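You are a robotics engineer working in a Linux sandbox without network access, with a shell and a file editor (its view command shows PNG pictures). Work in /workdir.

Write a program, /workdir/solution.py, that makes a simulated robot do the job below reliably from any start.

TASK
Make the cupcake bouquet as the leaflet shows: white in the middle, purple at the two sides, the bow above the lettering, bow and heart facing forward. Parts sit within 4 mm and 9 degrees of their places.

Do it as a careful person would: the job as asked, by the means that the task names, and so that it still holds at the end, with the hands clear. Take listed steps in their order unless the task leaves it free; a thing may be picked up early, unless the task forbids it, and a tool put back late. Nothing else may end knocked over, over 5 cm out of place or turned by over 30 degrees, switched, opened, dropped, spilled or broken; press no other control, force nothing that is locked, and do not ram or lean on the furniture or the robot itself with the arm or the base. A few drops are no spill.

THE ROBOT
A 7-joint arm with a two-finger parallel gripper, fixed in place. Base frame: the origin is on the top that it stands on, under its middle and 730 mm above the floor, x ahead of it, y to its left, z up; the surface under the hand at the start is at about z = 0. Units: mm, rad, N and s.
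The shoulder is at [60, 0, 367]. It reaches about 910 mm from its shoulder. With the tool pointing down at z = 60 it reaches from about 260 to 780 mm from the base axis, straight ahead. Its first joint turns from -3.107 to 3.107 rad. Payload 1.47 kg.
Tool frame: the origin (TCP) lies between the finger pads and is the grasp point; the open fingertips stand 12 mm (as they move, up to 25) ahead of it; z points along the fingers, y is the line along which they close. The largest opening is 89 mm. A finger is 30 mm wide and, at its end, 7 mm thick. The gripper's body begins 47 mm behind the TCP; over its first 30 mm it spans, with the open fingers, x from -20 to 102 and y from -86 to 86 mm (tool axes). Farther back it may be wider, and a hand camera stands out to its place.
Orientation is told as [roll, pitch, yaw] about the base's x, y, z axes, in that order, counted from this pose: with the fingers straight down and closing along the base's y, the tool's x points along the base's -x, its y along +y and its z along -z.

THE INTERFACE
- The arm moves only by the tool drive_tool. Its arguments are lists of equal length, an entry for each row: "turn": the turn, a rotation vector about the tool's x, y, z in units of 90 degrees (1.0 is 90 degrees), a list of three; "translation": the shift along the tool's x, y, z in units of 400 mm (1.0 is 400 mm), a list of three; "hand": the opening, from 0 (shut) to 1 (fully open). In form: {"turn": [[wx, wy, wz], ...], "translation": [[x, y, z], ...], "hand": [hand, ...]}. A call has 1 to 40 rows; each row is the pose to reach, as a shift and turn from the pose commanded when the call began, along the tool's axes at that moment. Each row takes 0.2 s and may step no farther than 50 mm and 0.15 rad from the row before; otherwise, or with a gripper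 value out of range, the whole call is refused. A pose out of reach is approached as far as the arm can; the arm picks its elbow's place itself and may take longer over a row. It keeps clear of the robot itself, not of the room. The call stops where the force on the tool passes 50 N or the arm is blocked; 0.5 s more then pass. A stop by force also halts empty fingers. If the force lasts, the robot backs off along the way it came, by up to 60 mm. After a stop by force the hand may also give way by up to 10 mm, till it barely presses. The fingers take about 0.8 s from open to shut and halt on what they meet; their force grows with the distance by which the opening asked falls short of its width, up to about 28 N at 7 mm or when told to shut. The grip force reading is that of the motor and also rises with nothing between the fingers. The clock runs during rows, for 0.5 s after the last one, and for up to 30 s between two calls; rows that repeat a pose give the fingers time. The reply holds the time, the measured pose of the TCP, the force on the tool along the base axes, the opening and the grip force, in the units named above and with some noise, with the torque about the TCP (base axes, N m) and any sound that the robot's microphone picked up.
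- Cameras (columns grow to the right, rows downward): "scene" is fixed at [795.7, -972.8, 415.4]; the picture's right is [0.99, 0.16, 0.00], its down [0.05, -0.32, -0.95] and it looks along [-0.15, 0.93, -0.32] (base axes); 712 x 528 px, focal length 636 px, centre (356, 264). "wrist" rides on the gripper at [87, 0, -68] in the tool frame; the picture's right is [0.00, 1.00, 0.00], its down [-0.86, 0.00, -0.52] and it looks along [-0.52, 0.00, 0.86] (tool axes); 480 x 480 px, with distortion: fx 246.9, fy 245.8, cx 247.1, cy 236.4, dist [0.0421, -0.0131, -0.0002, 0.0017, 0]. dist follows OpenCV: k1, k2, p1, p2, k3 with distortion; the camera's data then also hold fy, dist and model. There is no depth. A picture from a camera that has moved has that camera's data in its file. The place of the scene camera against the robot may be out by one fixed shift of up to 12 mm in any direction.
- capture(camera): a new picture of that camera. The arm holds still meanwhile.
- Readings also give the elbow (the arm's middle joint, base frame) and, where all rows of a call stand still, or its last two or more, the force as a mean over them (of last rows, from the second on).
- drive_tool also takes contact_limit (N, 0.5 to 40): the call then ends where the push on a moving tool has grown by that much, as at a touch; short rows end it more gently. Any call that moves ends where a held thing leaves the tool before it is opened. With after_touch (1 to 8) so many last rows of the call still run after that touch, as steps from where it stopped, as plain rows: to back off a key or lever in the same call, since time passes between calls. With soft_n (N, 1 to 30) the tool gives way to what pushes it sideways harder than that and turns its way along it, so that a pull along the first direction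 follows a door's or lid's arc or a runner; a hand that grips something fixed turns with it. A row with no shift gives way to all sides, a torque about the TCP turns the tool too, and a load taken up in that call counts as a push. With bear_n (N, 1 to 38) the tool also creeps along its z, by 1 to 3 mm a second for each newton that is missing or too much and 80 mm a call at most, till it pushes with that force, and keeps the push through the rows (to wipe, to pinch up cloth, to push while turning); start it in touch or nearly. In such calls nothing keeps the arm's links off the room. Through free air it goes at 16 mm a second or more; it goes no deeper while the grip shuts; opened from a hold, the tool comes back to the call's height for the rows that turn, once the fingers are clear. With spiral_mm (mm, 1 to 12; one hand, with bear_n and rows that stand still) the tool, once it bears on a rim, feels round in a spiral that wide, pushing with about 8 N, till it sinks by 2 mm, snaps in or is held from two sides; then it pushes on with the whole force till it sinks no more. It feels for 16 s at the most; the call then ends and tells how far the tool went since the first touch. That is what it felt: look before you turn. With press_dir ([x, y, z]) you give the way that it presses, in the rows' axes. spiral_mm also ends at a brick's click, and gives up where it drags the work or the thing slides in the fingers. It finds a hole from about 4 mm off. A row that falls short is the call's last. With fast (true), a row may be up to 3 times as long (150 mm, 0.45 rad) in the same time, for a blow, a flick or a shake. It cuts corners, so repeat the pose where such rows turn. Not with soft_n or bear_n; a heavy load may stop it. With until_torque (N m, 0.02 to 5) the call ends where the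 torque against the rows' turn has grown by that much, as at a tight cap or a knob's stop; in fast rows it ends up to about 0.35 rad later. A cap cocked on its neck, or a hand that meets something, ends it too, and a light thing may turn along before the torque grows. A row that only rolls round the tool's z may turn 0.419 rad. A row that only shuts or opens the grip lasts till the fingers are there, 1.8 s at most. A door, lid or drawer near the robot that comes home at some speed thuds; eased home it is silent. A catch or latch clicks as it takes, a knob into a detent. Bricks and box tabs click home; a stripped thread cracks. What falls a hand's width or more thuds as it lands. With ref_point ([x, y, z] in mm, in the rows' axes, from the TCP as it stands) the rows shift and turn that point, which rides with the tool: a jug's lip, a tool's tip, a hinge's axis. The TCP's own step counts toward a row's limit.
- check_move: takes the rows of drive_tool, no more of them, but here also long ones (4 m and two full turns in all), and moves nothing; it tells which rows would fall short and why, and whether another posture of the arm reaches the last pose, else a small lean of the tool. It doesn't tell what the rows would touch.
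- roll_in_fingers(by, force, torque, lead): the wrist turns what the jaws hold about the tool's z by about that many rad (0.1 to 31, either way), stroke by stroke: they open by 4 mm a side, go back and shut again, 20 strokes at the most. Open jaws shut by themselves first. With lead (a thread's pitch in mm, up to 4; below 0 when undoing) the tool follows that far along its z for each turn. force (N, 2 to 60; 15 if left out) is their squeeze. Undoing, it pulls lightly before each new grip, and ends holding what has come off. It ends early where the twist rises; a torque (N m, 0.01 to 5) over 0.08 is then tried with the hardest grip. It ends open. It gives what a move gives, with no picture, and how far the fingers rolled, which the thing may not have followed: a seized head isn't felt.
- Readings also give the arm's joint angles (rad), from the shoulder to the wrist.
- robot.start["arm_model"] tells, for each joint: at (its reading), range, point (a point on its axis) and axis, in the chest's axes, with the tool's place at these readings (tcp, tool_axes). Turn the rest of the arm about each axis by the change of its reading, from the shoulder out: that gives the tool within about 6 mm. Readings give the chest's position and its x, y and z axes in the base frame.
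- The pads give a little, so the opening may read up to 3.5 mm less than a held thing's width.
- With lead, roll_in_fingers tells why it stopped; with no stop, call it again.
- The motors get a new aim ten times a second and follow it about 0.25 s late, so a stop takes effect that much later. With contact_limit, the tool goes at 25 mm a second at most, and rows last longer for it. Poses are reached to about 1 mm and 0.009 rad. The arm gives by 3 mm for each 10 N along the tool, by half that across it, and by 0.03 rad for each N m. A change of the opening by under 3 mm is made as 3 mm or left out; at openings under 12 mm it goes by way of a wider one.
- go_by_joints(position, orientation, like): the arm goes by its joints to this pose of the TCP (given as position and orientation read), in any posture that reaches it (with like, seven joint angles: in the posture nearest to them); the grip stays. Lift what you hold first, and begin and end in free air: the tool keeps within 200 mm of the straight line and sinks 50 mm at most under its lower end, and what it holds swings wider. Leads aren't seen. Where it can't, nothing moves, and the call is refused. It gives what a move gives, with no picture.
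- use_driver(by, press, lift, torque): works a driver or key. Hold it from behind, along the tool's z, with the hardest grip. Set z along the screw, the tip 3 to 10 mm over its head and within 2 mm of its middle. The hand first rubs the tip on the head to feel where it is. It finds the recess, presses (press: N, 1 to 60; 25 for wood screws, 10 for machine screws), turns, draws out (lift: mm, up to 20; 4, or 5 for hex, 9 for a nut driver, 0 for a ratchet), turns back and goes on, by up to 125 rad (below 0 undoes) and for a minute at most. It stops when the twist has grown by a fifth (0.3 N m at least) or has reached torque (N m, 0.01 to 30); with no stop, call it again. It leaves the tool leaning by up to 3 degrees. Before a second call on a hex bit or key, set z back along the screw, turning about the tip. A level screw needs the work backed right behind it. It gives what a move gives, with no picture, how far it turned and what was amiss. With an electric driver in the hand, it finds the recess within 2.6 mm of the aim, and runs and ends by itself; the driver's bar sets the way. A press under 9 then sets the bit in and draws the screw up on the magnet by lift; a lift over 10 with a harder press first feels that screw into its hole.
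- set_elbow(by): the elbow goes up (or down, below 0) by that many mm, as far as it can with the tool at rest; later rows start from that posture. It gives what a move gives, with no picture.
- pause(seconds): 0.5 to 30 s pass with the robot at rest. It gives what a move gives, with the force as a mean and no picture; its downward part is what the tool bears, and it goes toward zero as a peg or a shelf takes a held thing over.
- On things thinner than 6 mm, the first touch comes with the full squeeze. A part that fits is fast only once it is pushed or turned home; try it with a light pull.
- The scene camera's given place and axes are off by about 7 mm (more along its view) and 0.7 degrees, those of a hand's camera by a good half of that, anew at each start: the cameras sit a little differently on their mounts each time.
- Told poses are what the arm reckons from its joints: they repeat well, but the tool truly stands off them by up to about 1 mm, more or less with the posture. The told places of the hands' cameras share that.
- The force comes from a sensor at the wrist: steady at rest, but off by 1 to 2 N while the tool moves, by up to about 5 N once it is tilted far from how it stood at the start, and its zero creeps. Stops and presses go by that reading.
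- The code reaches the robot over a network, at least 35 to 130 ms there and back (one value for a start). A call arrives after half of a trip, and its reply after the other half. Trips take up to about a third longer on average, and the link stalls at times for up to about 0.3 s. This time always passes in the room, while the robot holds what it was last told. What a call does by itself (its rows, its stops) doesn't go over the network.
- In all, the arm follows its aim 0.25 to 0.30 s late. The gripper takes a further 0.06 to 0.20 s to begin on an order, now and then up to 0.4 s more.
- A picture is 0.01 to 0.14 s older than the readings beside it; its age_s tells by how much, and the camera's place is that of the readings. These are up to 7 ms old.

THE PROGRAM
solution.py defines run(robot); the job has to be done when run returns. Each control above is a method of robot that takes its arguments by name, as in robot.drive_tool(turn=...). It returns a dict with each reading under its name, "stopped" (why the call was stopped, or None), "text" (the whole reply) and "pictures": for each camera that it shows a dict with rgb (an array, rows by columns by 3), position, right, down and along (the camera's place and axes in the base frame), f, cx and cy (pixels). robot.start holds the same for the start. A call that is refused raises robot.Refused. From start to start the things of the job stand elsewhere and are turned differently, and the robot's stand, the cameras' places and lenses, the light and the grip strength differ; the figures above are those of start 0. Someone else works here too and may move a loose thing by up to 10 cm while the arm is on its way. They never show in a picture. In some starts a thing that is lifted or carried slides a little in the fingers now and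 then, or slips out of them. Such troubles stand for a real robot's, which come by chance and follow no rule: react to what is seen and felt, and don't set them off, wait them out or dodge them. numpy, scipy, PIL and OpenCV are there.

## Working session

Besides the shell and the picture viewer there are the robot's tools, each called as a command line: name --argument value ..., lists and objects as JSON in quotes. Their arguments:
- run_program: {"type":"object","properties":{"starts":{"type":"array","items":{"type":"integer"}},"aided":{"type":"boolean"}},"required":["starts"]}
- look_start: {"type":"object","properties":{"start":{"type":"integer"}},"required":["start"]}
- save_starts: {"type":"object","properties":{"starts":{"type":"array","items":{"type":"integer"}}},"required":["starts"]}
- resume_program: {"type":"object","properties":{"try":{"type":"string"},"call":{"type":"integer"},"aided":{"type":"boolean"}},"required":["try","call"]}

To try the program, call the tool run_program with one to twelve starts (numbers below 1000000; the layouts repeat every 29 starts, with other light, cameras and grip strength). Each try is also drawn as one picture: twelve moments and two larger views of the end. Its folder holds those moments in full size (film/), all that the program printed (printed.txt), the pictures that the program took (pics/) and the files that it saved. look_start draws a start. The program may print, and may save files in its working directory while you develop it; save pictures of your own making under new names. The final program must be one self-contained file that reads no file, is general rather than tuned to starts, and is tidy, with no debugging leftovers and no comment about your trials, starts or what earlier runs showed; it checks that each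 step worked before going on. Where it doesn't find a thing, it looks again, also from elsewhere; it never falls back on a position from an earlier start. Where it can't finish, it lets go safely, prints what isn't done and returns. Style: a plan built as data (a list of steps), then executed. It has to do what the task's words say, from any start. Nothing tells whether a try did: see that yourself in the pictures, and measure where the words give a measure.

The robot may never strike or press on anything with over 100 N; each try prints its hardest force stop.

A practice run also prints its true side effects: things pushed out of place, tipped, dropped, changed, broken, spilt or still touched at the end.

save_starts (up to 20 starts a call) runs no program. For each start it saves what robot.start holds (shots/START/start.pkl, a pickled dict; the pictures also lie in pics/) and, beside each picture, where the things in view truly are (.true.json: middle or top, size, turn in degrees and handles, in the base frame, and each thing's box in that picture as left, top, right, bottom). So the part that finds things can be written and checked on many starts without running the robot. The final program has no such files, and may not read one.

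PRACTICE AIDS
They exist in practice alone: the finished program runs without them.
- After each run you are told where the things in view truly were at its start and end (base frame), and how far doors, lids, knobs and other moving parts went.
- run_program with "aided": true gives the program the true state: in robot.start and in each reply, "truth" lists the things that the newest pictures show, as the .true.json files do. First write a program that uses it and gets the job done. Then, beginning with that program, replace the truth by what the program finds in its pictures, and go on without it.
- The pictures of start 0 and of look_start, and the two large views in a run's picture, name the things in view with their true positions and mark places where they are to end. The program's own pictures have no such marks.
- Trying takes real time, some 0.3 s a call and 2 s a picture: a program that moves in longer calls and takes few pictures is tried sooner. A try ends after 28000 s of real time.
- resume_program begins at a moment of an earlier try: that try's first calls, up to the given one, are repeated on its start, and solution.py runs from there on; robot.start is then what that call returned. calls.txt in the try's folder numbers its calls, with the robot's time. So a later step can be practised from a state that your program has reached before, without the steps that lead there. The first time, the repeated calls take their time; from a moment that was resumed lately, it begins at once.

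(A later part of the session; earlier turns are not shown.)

```bash
cd /workdir && cat src/70_grips.py && sed -n 1,290p src/80_job.py
```

```text
# ---------------------------------------------------------------- choosing grips

# A hold: the part's width between the pads, the turn of that line from the part's y, its height on the part,
# how far the fingertips may reach past it, and the openings to ask for, one after the other.
Hold = namedtuple('Hold', 'width turn height depths squeeze')
HOLDS = {CUP: [Hold(50, 0, 28.2, (6,), (52, 42))],
         HEART: [Hold(12, 0, 117, (13, 6), (15, 0)), Hold(50, math.pi / 2, 122, (10, 4), (53, 42))],
         BOW: [Hold(14, 0, 78, (12, 6), (17, 0)), Hold(55, math.pi / 2, 78, (10, 4), (58, 47))],
         **{kind: [Hold(48, 0, 29, (12, 8), (52, 43.3))] for kind in CUPCAKES}}
LEANS = np.arange(-90, 91, 15) * DEG
SET_DOWN = {CUP: (0, 50, 90), HEART: (90,), BOW: (90,), **{kind: (0, 104) for kind in CUPCAKES}}  # tilts in degrees
HOVER, LIFT = 70.0, 50.0
RELEASE = 9.0  # how much wider than a part the fingers open to let it go

Grip = namedtuple('Grip', 'cost hold tool opening posture')  # `tool` is told in the part's frame


def symmetries(kind):
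    return turn(2, around(2 if kind in PICKS else 24))


def on_pot(thing):
    return lowest(thing) > 50


def way_out(thing):
    """A part that stands in a socket is drawn out along its axis, any other straight up."""
    return thing.axis if on_pot(thing) and thing.tilt < 40 * DEG else Z


def freeing(thing):
    """The stroke that takes a part out of its socket, or just off the table."""
    socketed = on_pot(thing) or thing.kind not in CUPCAKES and thing.tilt < 12 * DEG
    return way_out(thing) * (SEAT_DEPTH[thing.kind] + 6 if socketed else 8)


def lifts(thing, tool, hand, others):
    """The strokes that free a gripped part and take it up, past whatever overhangs it or the hand."""
    points = np.vstack([part.points[::2] for part in thing.kind.parts])
    centres, radii = np.r_[apply(thing.pose, points), apply(tool, hand[:, :3])], np.r_[0 * points[:, 0], hand[:, 3]]
    first, straight = freeing(thing), way_out(thing) * LIFT
    ends = np.r_[[straight, -HOVER * tool[:3, 2]], lathe((20, LIFT), (45, LIFT), (45, first[2] + 20), sides=12)]
    tracks = np.r_[np.linspace(first, ends, 6)[1:], [ends + 25 * Z, ends + 50 * Z]]
    gaps = np.minimum(clearance(centres + tracks[:, :, None], radii, others), 9)
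    merit = gaps[:5].min(0) + gaps.mean(0) / 2 - norm(ends - straight, axis=1) / 20
    best = np.argmax(merit - 100 * np.isnan(postures(pose(ends) @ tool)[:, 0]))
    return [first, ends[best] - first] if best else [straight]


def lying_poses(kind, place, tilt):
    """Poses in which a part with this tilt just touches the table at a place."""
    things = [resting(kind, np.r_[place, 0], yaw, tilt) for yaw in around(8 if tilt else 1)]
    return np.array([pose(-lowest(thing) * Z) @ thing.pose for thing in things])


def stroke_costs(tools, strokes, hand, things):
    """The cost of working at each tool pose, going there and away straight along the strokes.

    It is infinite where that cannot be done. Also gives the postures at the first stroke's far end.
    """
    costs, hovers = np.full(len(tools), np.inf), np.zeros((len(tools), 7))
    gap = clearance(hand[:, :3] @ tools[:, :3, :3].transpose(0, 2, 1) + tools[:, None, :3, 3], hand[:, 3], things)
    left = np.flatnonzero(gap > 1.5)
    q = postures(tools[left])
    left, q = left[np.isfinite(q[:, 0])], q[np.isfinite(q[:, 0])]
    costs[left] = awkwardness(q)
    for stroke in strokes[::-1]:
        hovers[left] = postures((pose(stroke) @ tools)[left], near=q)
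        smooth = np.abs(hovers[left] - q).max(1) < 0.8
        costs[left[~smooth]] = np.inf
        left, q = left[smooth], q[smooth]
        costs[left] += 0.5 * awkwardness(hovers[left])
        for share in (0, 0.15, 0.35, 0.65, 1):
            gap[left] = np.minimum(gap[left], clearance(*robot_balls(q + (hovers[left] - q) * share, hand), things))
    return np.where(gap > 1.2, costs + 15 / np.maximum(gap, 1), np.inf), hovers


def placings(kind, grips, width, targets, things):
    """For each grip, each target pose and each turn that leaves the part looking the same:
    the part's pose, the cost of putting it there and the posture from which to do so."""
    ends = (targets[:, None] @ symmetries(kind)).reshape(-1, 4, 4)
    outward = np.repeat([way_out(Thing(kind, target)) for target in targets], len(symmetries(kind)), 0)
    hand = np.r_[hand_balls(width + RELEASE), hand_balls(width - 5)]
    costs, hovers = stroke_costs((ends @ grips[:, None]).reshape(-1, 4, 4),
                                 [np.tile(outward * HOVER, (len(grips), 1))], hand, things)
    return ends, costs.reshape(len(grips), -1), hovers.reshape(len(grips), -1, 7)


def useful_grips(kind, targets, things):
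    """For each hold, the grips with which a part can be put at one of the targets, and at what cost."""
    for rank, hold in enumerate(HOLDS[kind]):
        depths, leans = (v.ravel() for v in np.meshgrid(hold.depths, LEANS))
        grips = (pose(hold.height * Z, about(2, hold.turn) @ DOWN_AXES) @ turn(1, leans)
                 @ pose((depths - fingertip(hold.width - 2))[:, None] * Z))
        costs = placings(kind, grips, hold.width, targets, things)[1].min(1)
        blind = leans < -20 * DEG  # the part hides its own foot from the camera
        costs += (leans / 0.6) ** 2 + 0.4 * (hold.depths[0] - depths) + 3 * rank + (6 if kind in PICKS else 1) * blind
        if np.isfinite(costs).any():
            yield hold, grips[np.isfinite(costs)], costs[np.isfinite(costs)]


def taking_costs(thing, grips, opening, eye, others):
    """The cost of taking a part with each grip, and the posture from which to go in."""
    tools, hand = thing.pose @ grips, hand_balls(opening)
    back = -HOVER * tools[:, :3, 2]
    costs, hovers = stroke_costs(tools, [back, freeing(thing)], hand, others)
    costs[clearance(hand[:, :3] @ tools[:, :3, :3].transpose(0, 2, 1) + tools[:, None, :3, 3], hand[:, 3], [thing]) < 1] = np.inf
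    sights = tools[:, :3, :3] @ eye + tools[:, :3, 3] + back - thing.middle
    hidden = clearance(thing.middle + sights[:, None] * np.linspace(0.25, 1, 8)[:, None], 8, others) < 0
    return costs + 6 * hidden, hovers


def best_grip(thing, useful, eye, others, failed):
    """The best of the useful grips on a part, unlike the tool poses that have failed; or None."""
    best = None
    for hold, grips, later in useful:
        grips = (symmetries(thing.kind) @ grips[:, None]).reshape(-1, 4, 4)
        extra = np.repeat(later, len(symmetries(thing.kind)))
        for tool in failed:
            extra = extra + 8 * alike(thing.pose @ grips, tool)
        for spare, tight in ((16, 0), (8, 3)):
            if best is None or best.cost > extra.min() + tight + 1:
                costs, hovers = taking_costs(thing, grips, hold.width + spare, eye, others)
                costs += extra + tight
                i = costs.argmin()
                if costs[i] < (best.cost if best else np.inf):
                    best = Grip(costs[i], hold, grips[i], hold.width + spare, hovers[i])
    return best


def alike(tools, tool):
    return (norm(tools[:, :3, 3] - tool[:3, 3], axis=1) < 25) & (norm(tools[:, :3, :3] - tool[:3, :3], axis=(1, 2)) < 0.5)


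# ---------------------------------------------------------------- doing the job

ATTEMPTS = 6
REGRIP = 6  # the cost of setting a part down and taking it again
TOUCH = {kind: dict(contact_limit=3) if kind in CUPCAKES else dict(contact_limit=8, soft_n=1.8) for kind in HOLDS}

Choice = namedtuple('Choice', 'cost thing useful')


def camera_at(eye, sight, up):
    return pose(eye, axes_along(sight, np.cross(sight, up)))


def sweep(start, shift):
    """Camera poses that cover the table: along an inner ring and back along an outer one."""
    rings = [(480, 470, -26, np.linspace(-100, 80, 5)), (490, 550, 11, np.linspace(75, -105, 7))]
    cameras = []
    for radius, height, lean, azimuths in rings:
        for azimuth in azimuths[::-1] if start > 0 else azimuths:
            outward = about(2, (azimuth + shift) * DEG) @ X
            sight = outward * math.sin(lean * DEG) - Z * math.cos(lean * DEG)
            cameras.append(camera_at(SHOULDER * X + radius * outward + height * Z, sight, outward))
    return cameras


def stand(thing, views, others, reach):
    """A part fitted as standing quite upright, with its score."""
    axes = axes_along(Z, thing.pose[:3, 0] + 1e-3 * X)
    start, spread = Thing(thing.kind, pose(thing.middle - thing.kind.middle, axes)), UPRIGHT.copy()
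    if not on_pot(thing):
        low, high = FLOORS[thing.kind]
        start.pose[2, 3], spread[2] = np.clip(start.pose[2, 3], low, high), 0.15 + (high - low) / 6
    return best_fit([start], views, others, spread, reach)


def refit(thing, views, others):
    """A loose part as close views show it, with its score. One that stands nearly upright is taken to stand quite so."""
    fits = [best_fit([thing], views, others, LOOSE / 2, reach) for reach in (3, 6)]
    if thing.tilt < 25 * DEG:
        fits += [stand(thing, views, others, reach) for reach in (3, 6)]
    if max(score for _, score in fits) < SURE:
        fits.append(settle(thing.kind, thing.middle, views, others, lowest(thing) - 10 if on_pot(thing) else 0))
    seen, score = max(fits, key=lambda pair: pair[1])
    if seen.tilt < (20 if seen.kind in PICKS and not on_pot(seen) else 6) * DEG:
        seen, _ = stand(seen, views, others, 4)
    return seen, score


class Held:
    """A part in the fingers: its pose in the tool's frame, its shape as the pads squeeze it, and where it was."""

    def __init__(self, origin, hold, at, opening):
        self.origin, self.kind, self.hold, self.pose = origin, origin.kind, hold, at
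        self.squeeze = inv(at) @ np.diag([1, 1 if self.kind in PICKS else opening / hold.width, 1, 1]) @ at

    def thing(self, tool, seated=False):
        parts = [part.moved(self.squeeze) for part in (as_seated(self.kind) if seated else self.kind).parts]
        return Thing(Kind(self.kind.name, parts, self.kind.middle[2]), tool @ self.pose)

    def seen_in(self, view, seated):
        """The part as a view shows it, and the score of that.

        The more it has swivelled, the plainer the view has to show that. One view tells little along its line
        of sight, so the part is moved that way only if it has plainly slid.
        """
        def tried(shifts, pitches, spread, reach):
            moves = [pose(shift * X, about(1, pitch)) for shift in shifts for pitch in pitches]
            guesses = [Thing(start.kind, frame @ move @ inv(frame) @ start.pose) for move in moves]
            return [best_fit([guess], [view], [], spread, reach, frame) for guess in guesses]

        def merit(found):
            return found[1] - min(0.4 * apart(found[0].pose, start.pose)[1], 0.12)

        start = self.thing(view.tool, seated)
        frame = pose(start.middle, axes_along(start.middle - view.eye, view.tool[:3, 0]))
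        best, = tried([0], [0], (1, 0.4, 0.05, 0.005, 0.04, 0.005), 4)
        if best[1] < SURE or apart(best[0].pose, start.pose)[0] > 2:
            pitches = -0.9, -0.6, -0.3, -0.12, 0, 0.12, 0.3, 0.6, 0.9
            other = max(tried((-6, 0, 6), pitches, (3, 0.4, 0.05, 0.005, 0.12, 0.005), 6), key=merit)
            best = other if merit(other) > merit(best) + 0.04 else best
        shift = (best[0].middle - start.middle) @ frame[:3, 0]
        if abs(shift) > 2:
            other, = tried([shift], [0], (3, 0.4, 3, 0.005, 0.03, 0.005), 4)
            best = other if merit(other) > merit(best) - 0.04 else best
        return best

    def gauge(self, view):
        """Finds how a pick has slid and swivelled from where its stick and its head end, seen against the rack."""
        def moved(x):
            return pivot @ turn(1, x[0] / 100) @ inv(pivot) @ self.pose @ pose(x[1] * Z)

        def misfit(x):
            tops = [view.project(apply(view.tool @ moved(x), part.points))[:, 1].min() for part in self.kind.parts]
            return norm(np.r_[pixels[ends.argmax(1), 1] - (tops[0], min(tops[1:])), 0.3 * x[1]]) ** 2

        pivot = pose(apply(self.pose, self.kind.middle))
        pixels = view.project(apply(view.tool, np.linspace((-120, 0, 60), (60, 0, 60), 300)))
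        head, stick, wood = (likeness(sample(view.rgb, pixels), c) for c in (self.kind.parts[1].colour, 'white', 'wood'))
        before = np.r_[np.zeros(9), np.ones(8) / 8]
        ends = np.array([np.convolve(inner, before, 'same') * np.convolve(outer, before[::-1], 'same')
                         for inner, outer in ((stick, wood), (head, stick))])
        print('   gauge', ends.max(1), minimize(misfit, np.zeros(2)).x, file=_LOG)
        if ends.max(1).min() > 0.4:
            self.pose = moved(minimize(misfit, np.zeros(2)).x)

    def balls(self):
        return np.array([np.r_[apply(self.pose, z * Z), radius] for z, radius in BULK[self.kind]])


class Job:
    def __init__(self, robot):
        self.robot, self.arm, self.table = robot, Arm(robot), Table()
        self.mount = inv(self.arm.tool) @ camera_pose(robot.start['pictures']['wrist'])
        self.lens = self.held = self.lost = None
        self.work, self.failed = self.arm.tool, []  # tool poses: the latest aim, and those that led to trouble
        self.pot_stayed = False  # it seemed to have moved during this step, but close views denied that

    # looking

    def picture(self):
        return self.robot.capture(camera='wrist')['pictures']['wrist']

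    def view(self, picture):
        view = View(picture, self.lens, self.arm.opening)
        return view.without([self.held.thing(view.tool)]) if self.held else view

    def look(self):
        return self.view(self.picture())

    def sweep_pictures(self, shift=0):
        start = bearing(self.arm.tool[:3, 3])
        self.stand_back()
        pictures = []
        for posture in postures(np.array(sweep(start, shift)) @ inv(self.mount), samples=181):
            with contextlib.suppress(NoWay):
                self.go(posture)
                pictures.append(self.picture())
        return pictures

    def views_of(self, point, distance, slant, count):
        """Views of a point from several sides, each from the handiest pose that is clear."""
        views = []
        for side in around(count) + bearing(point) + math.pi:
            sights = [about(2, side + turned) @ about(1, math.pi - slant * share * DEG) @ Z
                      for turned in (0, -0.5, 0.5) for share in (1, 0.4, -0.4)]
            tools = np.array([camera_at(point - sight * (distance + back), sight, about(2, side + math.pi + roll) @ X)
                              for back in (0, 50, 120) for sight in sights for roll in around(12)]) @ inv(self.mount)
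            q = postures(tools)
            tools, q = tools[np.isfinite(q[:, 0])], q[np.isfinite(q[:, 0])]
            eyes = (tools @ self.mount)[:, :3, 3]
            cost = awkwardness(q) + norm(eyes - point + sights[0] * distance, axis=1) / 40 + tools[:, :2, 0] @ sights[0][:2]
            cost[clearance(*robot_balls(q, self.hand()), self.table.things()) < 30] = np.inf
            if np.isfinite(cost).any():
                with contextlib.suppress(NoWay):
                    self.go(q[cost.argmin()])
                    views.append(self.look())
        return views

    def begin(self):
        """Finds everything on the table and calibrates the camera, on the fingers and then on the pot."""
        table = self.table
        self.arm.slide(pose(Z * max(400 - self.arm.tool[2, 3], 0)) @ self.arm.tool, pace=40)
        pictures = [self.robot.start['pictures']['wrist']] + self.sweep_pictures()
        self.lens = lens_from_fingers(pictures, self.mount)
        views = [self.view(picture) for picture in pictures]
        table.update(views)
        self.find_missing(POT)
        views += self.inspect_pot()
        agreeing = [view for view in views if view.shows(table.pot.middle) and table.pot_stands_at(table.pot.pose, [view])]
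        table.pot = fit(table.pot, agreeing, table.around_pot(), FLAT, 6, calibrate=True)
        table.refine(table.loose + [table.rack], views)

    def find_missing(self, kind, near=None):
        """Looks again, first around a place and then over the whole table, until none of a kind is missing."""
        held = self.held.kind if self.held else None
        if near is not None:
            self.table.update(self.views_of(np.r_[near[:2], 40], 380, 20, 3), held)
        for shift in (15, -12):
            if self.table.missing(held)[kind]:
                self.table.update([self.view(picture) for picture in self.sweep_pictures(shift)], held)

    def inspect_pot(self):
        """Places the pot from close views, and gives those views."""
        table = self.table
        for _ in range(3):
            if not table.pot:
                break
            views = self.views_of(table.pot.middle + 25 * Z, 200 if table.done else 170, 24, 3)
            table.update_pot(views[-1:])
            views = [view for view in views if not table.gone(table.pot, [view], table.things(but=table.pot))]
            pot = fit(Thing(table.bouquet(), table.pot.pose), views, table.around_pot(), FLAT, 5)
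            if len(views) > 1 and all(table.pot_stands_at(pot.pose, [view]) for view in views):
                table.pot.pose = pot.pose
                return views
            if not views:
                self.find_missing(POT, table.pot.middle)
        raise Trouble('the pot was not found')

    # moving

    def hand(self):
        """Balls that fill the hand and what it holds."""
        balls = hand_balls(self.arm.opening)
        return np.r_[balls, self.held.balls()] if self.held else balls

    def go(self, posture):
        for _ in range(4):
            if self.arm.travel(posture, self.hand(), self.table.things()):
                return
            if not self.held:
                break
            self.measure_held()
        raise Trouble('the arm was stopped on its way')

    def go_to_work(self, hover, tool):
        """Goes to the posture from which a tool pose is reached."""
        self.work = tool
        self.go(hover)

    def stand_back(self):
        self.go(postures([neutral(bearing(self.arm.tool[:3, 3]))])[0])

    def withdraw(self, direction, distance):
        """Goes straight away, carrying on after stops that a sliding part causes."""
        goal = pose(direction * distance) @ self.arm.tool
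        for _ in range(3):
            if self.arm.slide(goal, pace=12) < 5 or not self.arm.stopped:
                return

    # taking a part

    def choose(self, things, targets):
        """The thing that is easiest to bring to one of the targets, with the grips that would do; or None.

        Things close to the pot go first, before the bouquet grows over them.
        """
        def effort(choice):
            return choice.cost - 20 * (norm((choice.thing.middle - self.table.pot.middle)[:2]) < 160)

        obstacles = self.table.things(but=things[0] if on_pot(things[0]) else None)
        useful = list(useful_grips(things[0].kind, targets, obstacles))
        choices = [Choice(grip.cost, thing, useful) for thing in things if (grip := self.grip_for(thing, useful))]
        return min(choices, key=effort, default=None)

    def grip_for(self, thing, useful):
        return best_grip(thing, useful, self.mount[:3, 3], self.table.things(but=thing), self.failed)

    def sight(self, thing, views):
        """Brings the pose of a loose part up to date from close views."""
        others = self.table.things(but=thing)
        seen, score = refit(thing, views, others)
        if score < LIKELY or self.table.gone(seen, views[-1:], others):
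            self.table.forget(thing)
            raise Lost(thing.kind, thing.middle)
        across = thing.pose[:3, 0]
        if thing.kind in PICKS:
            across = seen.pose[:3, 0] * math.copysign(1, seen.pose[:3, 0] @ across)
        thing.pose = pose(seen.pose[:3, 3], axes_along(seen.axis, across))  # of all that look alike, the least turned
        return score

    def approach(self, thing, useful):
        """Brings the open hand over a part, looks at it and its neighbours, and gives the grip and the views."""
        table, views = self.table, []
        if thing.tilt > 12 * DEG:
            views = self.views_of(thing.middle, 190, 30, 3)
            self.sight(thing, views)
        for _ in range(3):
            grip = self.grip_for(thing, useful)
            if not grip:
                break
            print('   grip', f'cost {grip.cost:.1f} w {grip.hold.width} open {grip.opening} lean {math.asin(-grip.tool[2, 0]) / DEG:.0f}', grip.posture, file=_LOG)
            self.arm.grip(grip.opening)
            self.go_to_work(grip.posture, thing.pose @ grip.tool)
            views.append(self.look())
            self.sight(thing, views)
            nearby = [other for other in table.loose + [table.rack]
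                      if other and other is not thing and norm(other.middle - thing.middle) < 130 + other.kind.radius]
            for other in nearby:
                if table.gone(other, views[-1:], table.things(but=other)):
                    table.forget(other)
                    raise Lost(other.kind, other.middle)
            if np.isfinite(taking_costs(thing, grip.tool[None], grip.opening, self.mount[:3, 3], table.things(but=thing))[0][0]):
                distance, angle = apart(self.arm.tool, thing.pose @ grip.tool @ pose(-HOVER * Z))
                if distance < 20 and angle < 12 * DEG:
                    return grip, views
        raise Trouble(f'the {thing.kind.name} cannot be gripped')

    def close_on(self, thing, grip, views):
```

```bash
cd /workdir && sed -n 290,570p src/80_job.py
```

```text
    def close_on(self, thing, grip, views):
        """Feels the way down around a part, centres on it by a last look and shuts the fingers."""
        arm = self.arm
        arm.slide(thing.pose @ grip.tool @ pose(-45 * Z))
        if arm.slide(thing.pose @ grip.tool, pace=5, contact_limit=5) > 2.5:
            raise Trouble(f'the hand did not get to the {thing.kind.name}')
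        self.sight(thing, views + [self.look()])
        distance, angle = apart(arm.tool, thing.pose @ grip.tool)
        if distance > 7 or angle > 10 * DEG:
            raise Trouble(f'the {thing.kind.name} has shifted')
        if distance > 1.2 or angle > 1.5 * DEG:
            arm.slide(thing.pose @ grip.tool, pace=3, contact_limit=5)
        for opening in grip.hold.squeeze:
            arm.grip(opening)
        arm.await_steady_grip()
        if abs(arm.opening - grip.hold.width + 1) > 4 and thing.kind not in CUPCAKES:
            raise Trouble(f'the fingers missed the {thing.kind.name}')

    def take(self, thing, useful):
        arm = self.arm
        grip, views = self.approach(thing, useful)
        try:
            self.close_on(thing, grip, views)
        except Trouble:
            arm.grip(grip.opening)
            self.withdraw(-arm.tool[:3, 2], HOVER)
            raise
        self.table.forget(thing)
        off_centre = (inv(arm.tool) @ thing.pose @ grip.tool)[:3, 3] * (1, 0, 1)
        self.held = Held(thing, grip.hold, pose(off_centre) @ inv(grip.tool), arm.opening)
        for stroke in lifts(thing, arm.tool, hand_balls(arm.opening), self.table.things()):
            print('   lift NOTE', stroke, file=_LOG) if stroke[:2].any() else 0
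            self.withdraw(unit(stroke), norm(stroke))
        self.measure_held()

    def measure_held(self, seated=False):
        """Sees how the part sits in the fingers, and gives the view, in which it is then masked out.

        A pick shows too little of itself for that, so it is only felt to be there.
        """
        arm, kind = self.arm, self.held.kind
        view = View(self.picture(), self.lens, arm.opening)
        start = self.held.thing(view.tool)
        seen, score = (start, 0) if kind in PICKS else self.held.seen_in(view, seated)
        felt = arm.opening > arm.asked + (0.5 if kind in CUPCAKES else 2) and arm.grip_force > 0.7
        print('   held', f'{score:.2f}', self.arm.opening, self.arm.grip_force, (seen.middle - start.middle) @ view.tool[:3, :3], untwist(seen.pose @ inv(start.pose))[3:] @ view.tool[:3, :3] / DEG, 'NOTE' if norm(seen.middle - start.middle) > 2.5 or 0 < score < 0.35 else '', file=_LOG)
        if not felt and (kind not in CUPCAKES or score < FAINT):
            self.held = None
            raise Lost(kind, start.middle)
        if score > FAINT and max(norm(seen.middle - start.middle), apart(seen.pose, start.pose)[0]) > 1:
            self.held.pose = inv(view.tool) @ seen.pose
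        return view.without([seen])

    def gauge_pick(self):
        """Measures the held pick over the rack, against whose wood its stick shows, unless its head hides that."""
        pick = self.held.thing(np.eye(4))
        if self.table.rack and angle_between(pick.axis, self.mount[:3, 3] - pick.middle) > 30 * DEG:
            if self.hover_over(self.table.rack.pose @ pose(block((0, 35), (0, -15), [10]))) is not None:
                self.held.gauge(View(self.picture(), self.lens))

    def fetch(self, step):
        """Takes a part for a step. One that is hard to bring to its place is first set down in a handier way."""
        table, kind = self.table, step.kind
        for regrip in (np.inf if kind in PICKS else REGRIP, np.inf, np.inf):
            if not any(thing.kind is kind for thing in table.loose):
                self.find_missing(kind)
            things = [thing for thing in table.loose if thing.kind is kind]
            things = [thing for thing in things if on_pot(thing)] or things
            if not things:
                raise Trouble(f'no {kind.name} was found')
            direct, aside = self.choose(things, table.seated(step).pose[None]), None
            for tilt in SET_DOWN[kind] if not direct or direct.cost > 4 + regrip else ():
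                aside = aside or self.choose(things, lying_poses(kind, table.free_spot(), tilt))
            if direct and (not aside or direct.cost < aside.cost + regrip):
                return self.take(direct.thing, direct.useful)
            if not aside:
                break
            self.take(aside.thing, aside.useful)
            self.put_down(back=False)
        raise Trouble(f'no {kind.name} can be gripped')

    # putting a part in its place

    def locate_seat(self, step, views):
        """Where a step's part has to go as these views see it, which cancels what the arm is off by just here."""
        table = self.table
        others = table.things(but=table.pot)
        pot = fit(table.pot, views, others, (1.5, 1.5, 0.5, 0.002, 0.002, 0.012), 5)
        print('   pot', round(evidence(Thing(table.bouquet(), pot.pose), views[-1:], table.around_pot()), 2), untwist(inv(table.pot.pose) @ pot.pose) / (1, 1, 1, DEG, DEG, DEG), file=_LOG)
        if not table.pot_stands_at(pot.pose, views[-1:]) or apart(pot.pose, table.pot.pose)[0] > 3:
            if not self.pot_stayed:
                raise Lost(POT, table.pot.middle)
            pot = table.pot
        if step.kind not in CUPCAKES:
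            return pot.pose @ seat(step)
        under = Step(1, CUP, step.socket)
        cup = fit(Thing(CUP, pot.pose @ seat(under)), views, table.things(but=under), (1, 1, 0.3, 0.01, 0.01, 0.01), 3)
        return cup.pose @ inv(seat(under)) @ seat(step)

    def hover_over(self, targets):
        """Carries the held part over the handiest of the targets, and gives the pose that it is to take, or None."""
        grip = inv(self.held.pose)
        ends, (costs,), (hovers,) = placings(self.held.kind, grip[None], self.held.hold.width, targets, self.table.things())
        costs += 0.15 * norm(hovers - self.arm.joints, axis=1) + sum(8 * alike(ends @ grip, tool) for tool in self.failed)
        if not np.isfinite(costs).any():
            return None
        best = np.nanargmin(costs)
        self.go_to_work(hovers[best], ends[best] @ grip)
        return ends[best]

    def lower_into(self, step, target):
        """Lowers the held part into its place and tells whether it went in.

        A stem that lands on the socket's rim is let slide down the chamfer.
        """
        arm, axis = self.arm, target[:3, 2]

        def height():
            return (arm.tool @ self.held.pose - target)[:3, 3] @ axis

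        arm.slide(target @ inv(self.held.pose), pace=1.8, **TOUCH[step.kind])
        if step.kind not in CUPCAKES and height() > 12:
            self.measure_held()
            arm.bear(-axis, bear_n=5, soft_n=1.2)
            arm.slide(pose(-height() * axis) @ arm.tool, pace=1.8, **TOUCH[step.kind])
        self.measure_held(seated=True)
        if step.kind in PICKS:
            return height() < 12 and self.resists(-self.table.seated(step).pose[:3, 1])
        foot = arm.tool @ self.held.pose
        return height() < 3.5 and apart(foot, target)[0] < 7 and angle_between(foot[:3, 2], axis) < 10 * DEG

    def resists(self, direction):
        """Whether the held pick resists a light push, as it does once its stick is in the socket."""
        home = self.arm.aim
        left = self.arm.slide(pose(9 * direction) @ home, pace=0.6, contact_limit=2)
        print('   tug', 9 - left, bool(self.arm.stopped), file=_LOG)
        self.arm.slide(home)
        return left > 2

    def insert(self, step):
        """Puts the held part in its place, and tells whether it went in."""
        arm = self.arm
        planned = self.table.seated(step).pose
        end = self.hover_over(planned[None])
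        if end is None:
            self.put_down(back=step.kind in PICKS)
            raise Trouble(f'the {step.kind.name} needs another grip')
        spin, depth = inv(planned) @ end, SEAT_DEPTH[step.kind]
        views = [self.measure_held()]
        target = self.locate_seat(step, views) @ spin
        top, across = arm.tool[:3, 3], self.held.pose[1, :3]
        try:
            for x, y, _ in NUDGES @ np.array([np.cross(across, Z), across]):
                if arm.slide(target @ pose((x, y, depth + 12)) @ inv(self.held.pose), pace=5, contact_limit=3) > 5:
                    break
                target = self.locate_seat(step, views + [self.measure_held()]) @ spin
                arm.slide(target @ pose((x, y, depth + 4)) @ inv(self.held.pose), pace=4, contact_limit=3)
                if self.lower_into(step, target @ pose((x, y, 0))):
                    self.release()
                    self.table.done.append(step)
                    return True
                self.withdraw(target[:3, 2], depth + 8 - (arm.tool @ self.held.pose - target)[:3, 3] @ target[:3, 2])
            return False
        finally:
            self.withdraw(target[:3, 2], (top - arm.tool[:3, 3]) @ target[:3, 2])

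    def put_down(self, back=True):
        """Puts the held part back if it stood upright off the pot, or else on a free spot of the table."""
        origin = self.held.origin
        choices = [lying_poses(origin.kind, self.table.free_spot(), tilt) for tilt in SET_DOWN[origin.kind]]
        if back and origin.tilt < 12 * DEG and not on_pot(origin):
            choices.insert(0, origin.pose[None])
        for targets in choices:
            end = self.hover_over(targets)
            if end is not None:
                self.measure_held()
                return self.let_down(end @ inv(self.held.pose))
        raise Trouble(f'the {origin.kind.name} cannot be set down')

    def let_down(self, goal):
        """Lowers the tool towards a pose until the held part touches, and leaves the part there."""
        self.arm.slide(goal, pace=2, **TOUCH[self.held.kind])
        self.table.loose.append(Thing(self.held.kind, self.arm.tool @ self.held.pose))
        self.release()
        self.withdraw(Z, HOVER)

    def release(self):
        self.arm.grip(self.held.hold.width + RELEASE)
        self.held = None

    # checking

    def sits_right(self, step, views):
        wanted = self.table.seated(step)
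        seen, score = best_fit([wanted], views, self.table.things(but=step), LOOSE / 4, 5)
        print('   seat', step.kind.name, step.socket, len(views), f'score {score:.2f} tilt {angle_between(seen.axis, wanted.axis) / DEG:.1f} {apart(seen.pose, wanted.pose)[1] / DEG:.1f}', apply(inv(wanted.pose), seen.middle) - seen.kind.middle, '' if score > LIKELY and in_place(seen, wanted) else 'NOTE', file=_LOG)
        return score > LIKELY and in_place(seen, wanted)

    def check_seat(self, step, views):
        """Makes sure that a step's part sits in its place; if further views deny it, the part is sought anew."""
        if not self.sits_right(step, views) and not self.sits_right(step, self.inspect_pot()):
            self.table.done.remove(step)
            raise Lost(step.kind, self.table.seated(step).middle)

    def review(self):
        views = self.inspect_pot()
        for step in [step for step in self.table.done if step.kind is not CUP]:
            self.check_seat(step, views)

    # working through the plan

    def recover(self):
        """Seeks what was last found to be gone."""
        lost, self.lost = self.lost, None
        self.pot_stayed = False
        if lost and lost.kind is POT:
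            self.inspect_pot()
            self.pot_stayed = norm(self.table.pot.middle - lost.place) < 2
        elif lost:
            self.find_missing(lost.kind, lost.place)

    def attempt(self, step):
        if self.held and self.held.kind is not step.kind:
            self.put_down()
        if not self.held:
            self.fetch(step)
        if not self.insert(step):
            if step.kind in PICKS:
                self.gauge_pick()
            raise Trouble(f'the {step.kind.name} did not go in')
        self.check_seat(step, [self.look()])

    def next_step(self, plan, failures):
        """Stage follows stage; a step that fails waits until the others of its stage have had their turn."""
        def urgency(step):
            return step.stage, bool(self.held) and self.held.kind is not step.kind, failures[step] // 2

        return min((step for step in plan if step not in self.table.done), key=urgency, default=None)

    def execute(self, plan):
        failures = Counter()
        while True:
            step = None
            try:
                self.recover()
                step = self.next_step(plan, failures)
                if not step:
                    return self.review()
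                self.attempt(step)
            except Trouble as trouble:
                self.lost = trouble if isinstance(trouble, Lost) else None
                self.failed.append(self.work)
                failures[step] += 1
                if failures[step] == ATTEMPTS:
                    raise

    def finish(self):
        """Leaves the hand empty and clear of everything."""
        with contextlib.suppress(Trouble):
            if self.held:
                self.put_down()
        if self.held:
            self.let_down(pose(-lowest(self.held.thing(self.arm.tool)) * Z) @ self.arm.tool)
        with contextlib.suppress(Trouble):
            self.stand_back()


def run(robot):
    job = Job(robot)
    try:
        job.begin()
        job.execute(PLAN)
    except (Trouble, robot.Refused) as trouble:
        left = [f'{step.kind.name} ({step.socket})' for step in PLAN if step not in job.table.done]
        print(f'Stopped because {trouble}. Not done: {", ".join(left) or "the last check"}.')
    job.finish()
```

```bash
cd /workdir && cat dev/r3.py dev/show.sh dev/log.sh dev/build.sh dev/ed.py dev/wrap.py dev/env.py
```

```text
from env import *
np.set_printoptions(precision=2,suppress=True,linewidth=170)
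G=job_views('runs/'+sys.argv[1]); c=int(sys.argv[2]); v=G(c); T=table_of(v.world); q=np.array([d['joint angles'] for n,k,d in G.L[:c] if isinstance(d,dict) and 'joint angles' in d][-1])
name,P=v.world['held']; kind=KINDS[name]; H=Held(Thing(kind,np.eye(4)),HOLDS[kind][0],P,v.op); hand=np.r_[hand_balls(v.op),H.balls()]
print(q,v.tool[:3,3],'x',v.tool[:3,0],'z',v.tool[:3,2])
def who(qq):
    C,R=robot_balls(qq[None],hand); g={o.kind.name+str(o.middle.round()):clearance(C[0][:,None],R[:,None],[o]) for o in T.things()}; k=min(g,key=lambda k:g[k].min()); i=g[k].argmin()
    return k,g[k].min().round(1),hand[i] if i<len(hand) else 'arm'
print(who(q))
for s in stopovers(q,0):
    path,tr=swing_path(q,s); g=clearance(*robot_balls(path,hand),T.things()); print(tr[-1].round(),swing_is_clear(q,s,hand,T.things()),g[::max(1,len(g)//8)].round(),who(path[g.argmin()]))
#!/bin/sh
# anomalies of runs
for d in runs/$1*; do echo "== $d $(tail -1 $d/dev.txt)"; grep -E "RAISED|STOP|REFUSED|MISSING|Error|NOTE|find_missing.*\] \[|put_down" $d/dev.txt | grep -v "attempt.*RAISED\|resists\|insert.*RAISED\|take.*RAISED\|grip stopped in row 1\|held 0.3.*\[ *-\?0\." | sed -e 's/the force on the tool changed by as much as was asked; the commanded pose now lies on the row.s line, as far along as the tool got/TOUCH/' -e 's/execute.attempt.//' -e 's/^ *\[<pot.*MISSING/   MISSING/' | cut -c1-${2:-200} | head -${3:-25}; cat $d/printed.txt | head -5; done
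#!/bin/sh
# compact log of one run from a pattern on
awk "/$2/{f=1} f" runs/$1/dev.txt | sed -e 's/the force on the tool changed by as much as was asked; the commanded pose now lies on the row.s line, as far along as the tool got/TOUCH/' -e 's/execute.attempt.//' | grep -v "measure_held.*-> V\|locate_seat.*-> T\|update \[\|approach.*-> \[\|take.*-> None\|attempt.*-> None\|^ *\[<pot" | cut -c1-${4:-170} | head -${3:-60}
#!/bin/sh
cd /workdir
if [ "$1" = final ]; then cat src/*.py | grep -v 'file=_LOG' > solution.py; else cat src/*.py dev/wrap.py > solution.py; fi
python3 -m py_compile solution.py && rm -rf __pycache__; wc -l solution.py
def sub(f,*pairs):
    f='/workdir/'+f; s=open(f).read()
    for a,b in zip(pairs[::2],pairs[1::2]):
        assert a in s,(f,a); s=s.replace(a,b)
    open(f,'w').write(s)
def between(f,a,b,new):
    f='/workdir/'+f; s=open(f).read(); i=s.index(a); j=s.index(b,i) if b else len(s); open(f,'w').write(s[:i]+new+s[j:])


# ======== dev wrapper
import pickle as _pk, time as _time, sys as _sys, traceback as _tb
_LOG=open('dev.txt','w',buffering=1)
np.set_printoptions(precision=2,suppress=True,linewidth=170)
class Rec:
    def __init__(s,r):
        s._r=r; s.Refused=r.Refused; s.start=r.start; s.log=[('start',{},s._strip(r.start))]; s.pics=1
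    def _strip(s,d):
        return {k:({c:{a:b for a,b in p.items() if a!='rgb'} for c,p in v.items()} if k=='pictures' else v) for k,v in d.items()}
    def __getattr__(s,n):
        def f(**k):
            tag='/'.join(x.name for x in _tb.extract_stack()[:-1] if x.filename==_tb.extract_stack()[-1].filename and x.name not in('run','_run','g','picture','look','drive','<module>'))
            try: d=getattr(s._r,n)(**k)
            except s.Refused as e:
                s.log.append((n,k,str(e))); print(len(s.log)-1,'REFUSED',tag,str(e)[:200],np.round(k.get('position',0)),np.round(k.get('like',0),2),file=_LOG); raise
            e=s._strip(d); e['tag']=tag
            J=_JOB[0] if _JOB else None
            if n=='capture' and J:
                s.pics+=1; T=J.table
                e['world']=dict(error=J.lens.error.copy() if J.lens else None,cast=J.lens.cast if J.lens else None,things=[(t.kind.name,t.pose.copy()) for t in [T.pot,T.rack,T.leaflet]+T.loose if t],done=[globals().get("_FULL",PLAN).index(x) for x in T.done],held=(J.held.kind.name,J.held.pose.copy()) if J.held else None)
            s.log.append((n,k,e))
            if d.get('stopped') or d.get('sound'): print(len(s.log)-1,'STOP',tag,d.get('stopped'),d.get('sound'),d.get('force'),file=_LOG)
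            return d
        return f
_JOB=[]; _REC=[]
def _fmt(x):
    if isinstance(x,Thing): return f'<{x.kind.name} {x.middle.round(1)} t{angle_between(x.axis,Z)/DEG:.1f}>'
    if isinstance(x,Step): return f'{x.kind.name}@{x.socket}'
    if isinstance(x,Kind): return x.name
    if isinstance(x,(float,np.floating)): return f'{x:.2f}'
    if isinstance(x,(list,tuple)): return '['+' '.join(_fmt(y) for y in x[:8])+']'
    if isinstance(x,np.ndarray): return str(x) if x.size<8 else 'T'+str(x[:3,3].round(1)) if x.shape==(4,4) else 'A'
    if isinstance(x,View): return 'V'
    return str(x)[:60]
def _trace(cls,name):
    f=getattr(cls,name,None)
    if f is None: return
    def g(s,*a,**k):
        t0=_time.process_time()
        try: r=f(s,*a,**k)
        except Exception as e:
            print(f'c{len(_REC[0].log)-1} p{_REC[0].pics-1}',name,_fmt(a),'RAISED',repr(e),file=_LOG); raise
        print(f'c{len(_REC[0].log)-1} p{_REC[0].pics-1}',name,_fmt(a),'->',_fmt(r),f'({_time.process_time()-t0:.1f}s)',file=_LOG)
        if name=='update': print('    ',_fmt([s.pot,s.rack,s.leaflet]),' '.join(_fmt(t) for t in s.loose),'MISSING' if s.missing(*a[1:]) else '',[k.name for k in s.missing(*a[1:])],file=_LOG)
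        return r
    setattr(cls,name,g)
for _n in 'begin attempt approach sight take measure_held insert check_seat put_down find_missing inspect_pot locate_seat review gauge_pick'.split(): _trace(Job,_n)
_trace(Table,'update')
_i0=Job.__init__
def _i(s,r): _i0(s,r); _JOB.append(s)
Job.__init__=_i
_run=run
def run(robot):
    r=Rec(robot); _REC.append(r); t0=_time.time()
    try: _run(r)
    except Exception: _tb.print_exc(file=_LOG); raise
    finally:
        _pk.dump(r.log,open('log.pkl','wb')); print('real',round(_time.time()-t0),'cpu',round(_time.process_time()),'calls',len(r.log),'pics',r.pics,file=_LOG)
import sys,glob,time,os; sys.path.insert(0,'/workdir/dev')
os.environ['OMP_NUM_THREADS']=os.environ['OPENBLAS_NUM_THREADS']='1'
from load import *
for _f in sorted(glob.glob('/workdir/src/*.py')): exec(compile(open(_f).read(),_f,'exec'))
cv2.setNumThreads(1)
def tool_of(d): return pose(d['position'],Rotation.from_euler('xyz',d['orientation']).as_matrix()@DOWN_AXES)
def views_of(run,cal=True):
    L=load(run); d=L[0][2]; mount=inv(tool_of(d))@camera_pose(d['pictures']['wrist']); op=89; V=[]
    if cal is False: lens=lens_from_fingers([p for t,p in shots(L)[:6]],mount)
    else:
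        lens=Lens(d['pictures']['wrist'],mount); lens.error=pickle.load(open('/workdir/v/cal.pkl','rb'))[run][0] if cal is True else cal
    for n,k,d in L:
        if not isinstance(d,dict): continue
        op=d.get('opening',op)
        if 'wrist' in d.get('pictures',{}):
            v=View(d['pictures']['wrist'],lens,op); v.tag=d.get('tag',''); v.truth=d.get('truth',[]); v.pic=d['pictures']['wrist']; v.op=op; V.append(v)
    return lens,V
def draw(v,things,c=None,half=100,k=3,others=[],reach=2,edges=True,gain=1.3):
    u=v.project(np.asarray(c if c is not None else things[0].middle,float)) if half<240 else np.array([240,240.])
    M=np.array([[k,0,-(u[0]-half)*k],[0,k,-(u[1]-half)*k]],float)
    im=cv2.warpAffine(v.pic['rgb']/v.lens.cast*gain+(v.free==0)[...,None]*np.array([0,0,50]),M,(int(2*half*k),)*2,flags=cv2.INTER_CUBIC); im=np.clip(im,0,255).astype(np.uint8)
    def dots(P,col,s):
        for x,y in P@M[:,:2].T+M[:,2]:
            if 0<=x<im.shape[1]-1 and 0<=y<im.shape[0]-1: im[int(y):int(y)+s,int(x):int(x)+s]=col
    for t in things:
        e=find_edges(v,t,[o for o in list(things)+list(others) if o is not t],reach)
        if edges: dots(e.pixels[e.found],(255,255,0),2)
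        dots(v.project(apply(t.pose,e.points)),(255,0,0) if t.kind.name not in('heart','bow','pink cupcake') else (0,0,255),2)
    return im
def true_things(V,name): 
    out={}
    for v in V:
        for t in v.truth:
            if name in t['name']: out[tuple(np.round(np.array(t['centre'][:2])/1).tolist())]=t
    res=[]
    for t in out.values():
        if all(norm(np.subtract(t['centre'],r['centre']))>8 for r in res): res.append(t)
    return res
RUNS=sorted(glob.glob('/workdir/runs/00[78]*'))
_LOG=open(os.devnull,'w')
KINDS={k.name:k for k in (POT,RACK,LEAFLET,CUP,HEART,BOW)+CUPCAKES}
def table_of(w):
    T=Table()
    for n,p in w['things']:
        th=Thing(KINDS[n],p.copy())
        if n in('pot','rack','leaflet'): setattr(T,n,th)
        else: T.loose.append(th)
    T.done=[PLAN[i] for i in w['done']]; return T
def job_views(run):
    L=load(run); d=L[0][2]; mount=inv(tool_of(d))@camera_pose(d['pictures']['wrist']); op=89; V={}
    lens=Lens(d['pictures']['wrist'],mount)
    for i,(n,k,d) in enumerate(L):
        if not isinstance(d,dict): continue
        op=d.get('opening',op)
        if 'wrist' in d.get('pictures',{}):
            w=d.get('world')
            if w and w['error'] is not None: lens.error=w['error']
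            V[i]=(d,op)
    def get(i):
        d,op=V[i]; v=View(d['pictures']['wrist'],lens,op); v.tag=d.get('tag',''); v.truth=d.get('truth',[]); v.pic=d['pictures']['wrist']; v.op=op; v.world=d.get('world'); return v
    get.all={i:d.get('tag','') for i,(d,op) in V.items()}; get.L=L; get.lens=lens
    return get
```

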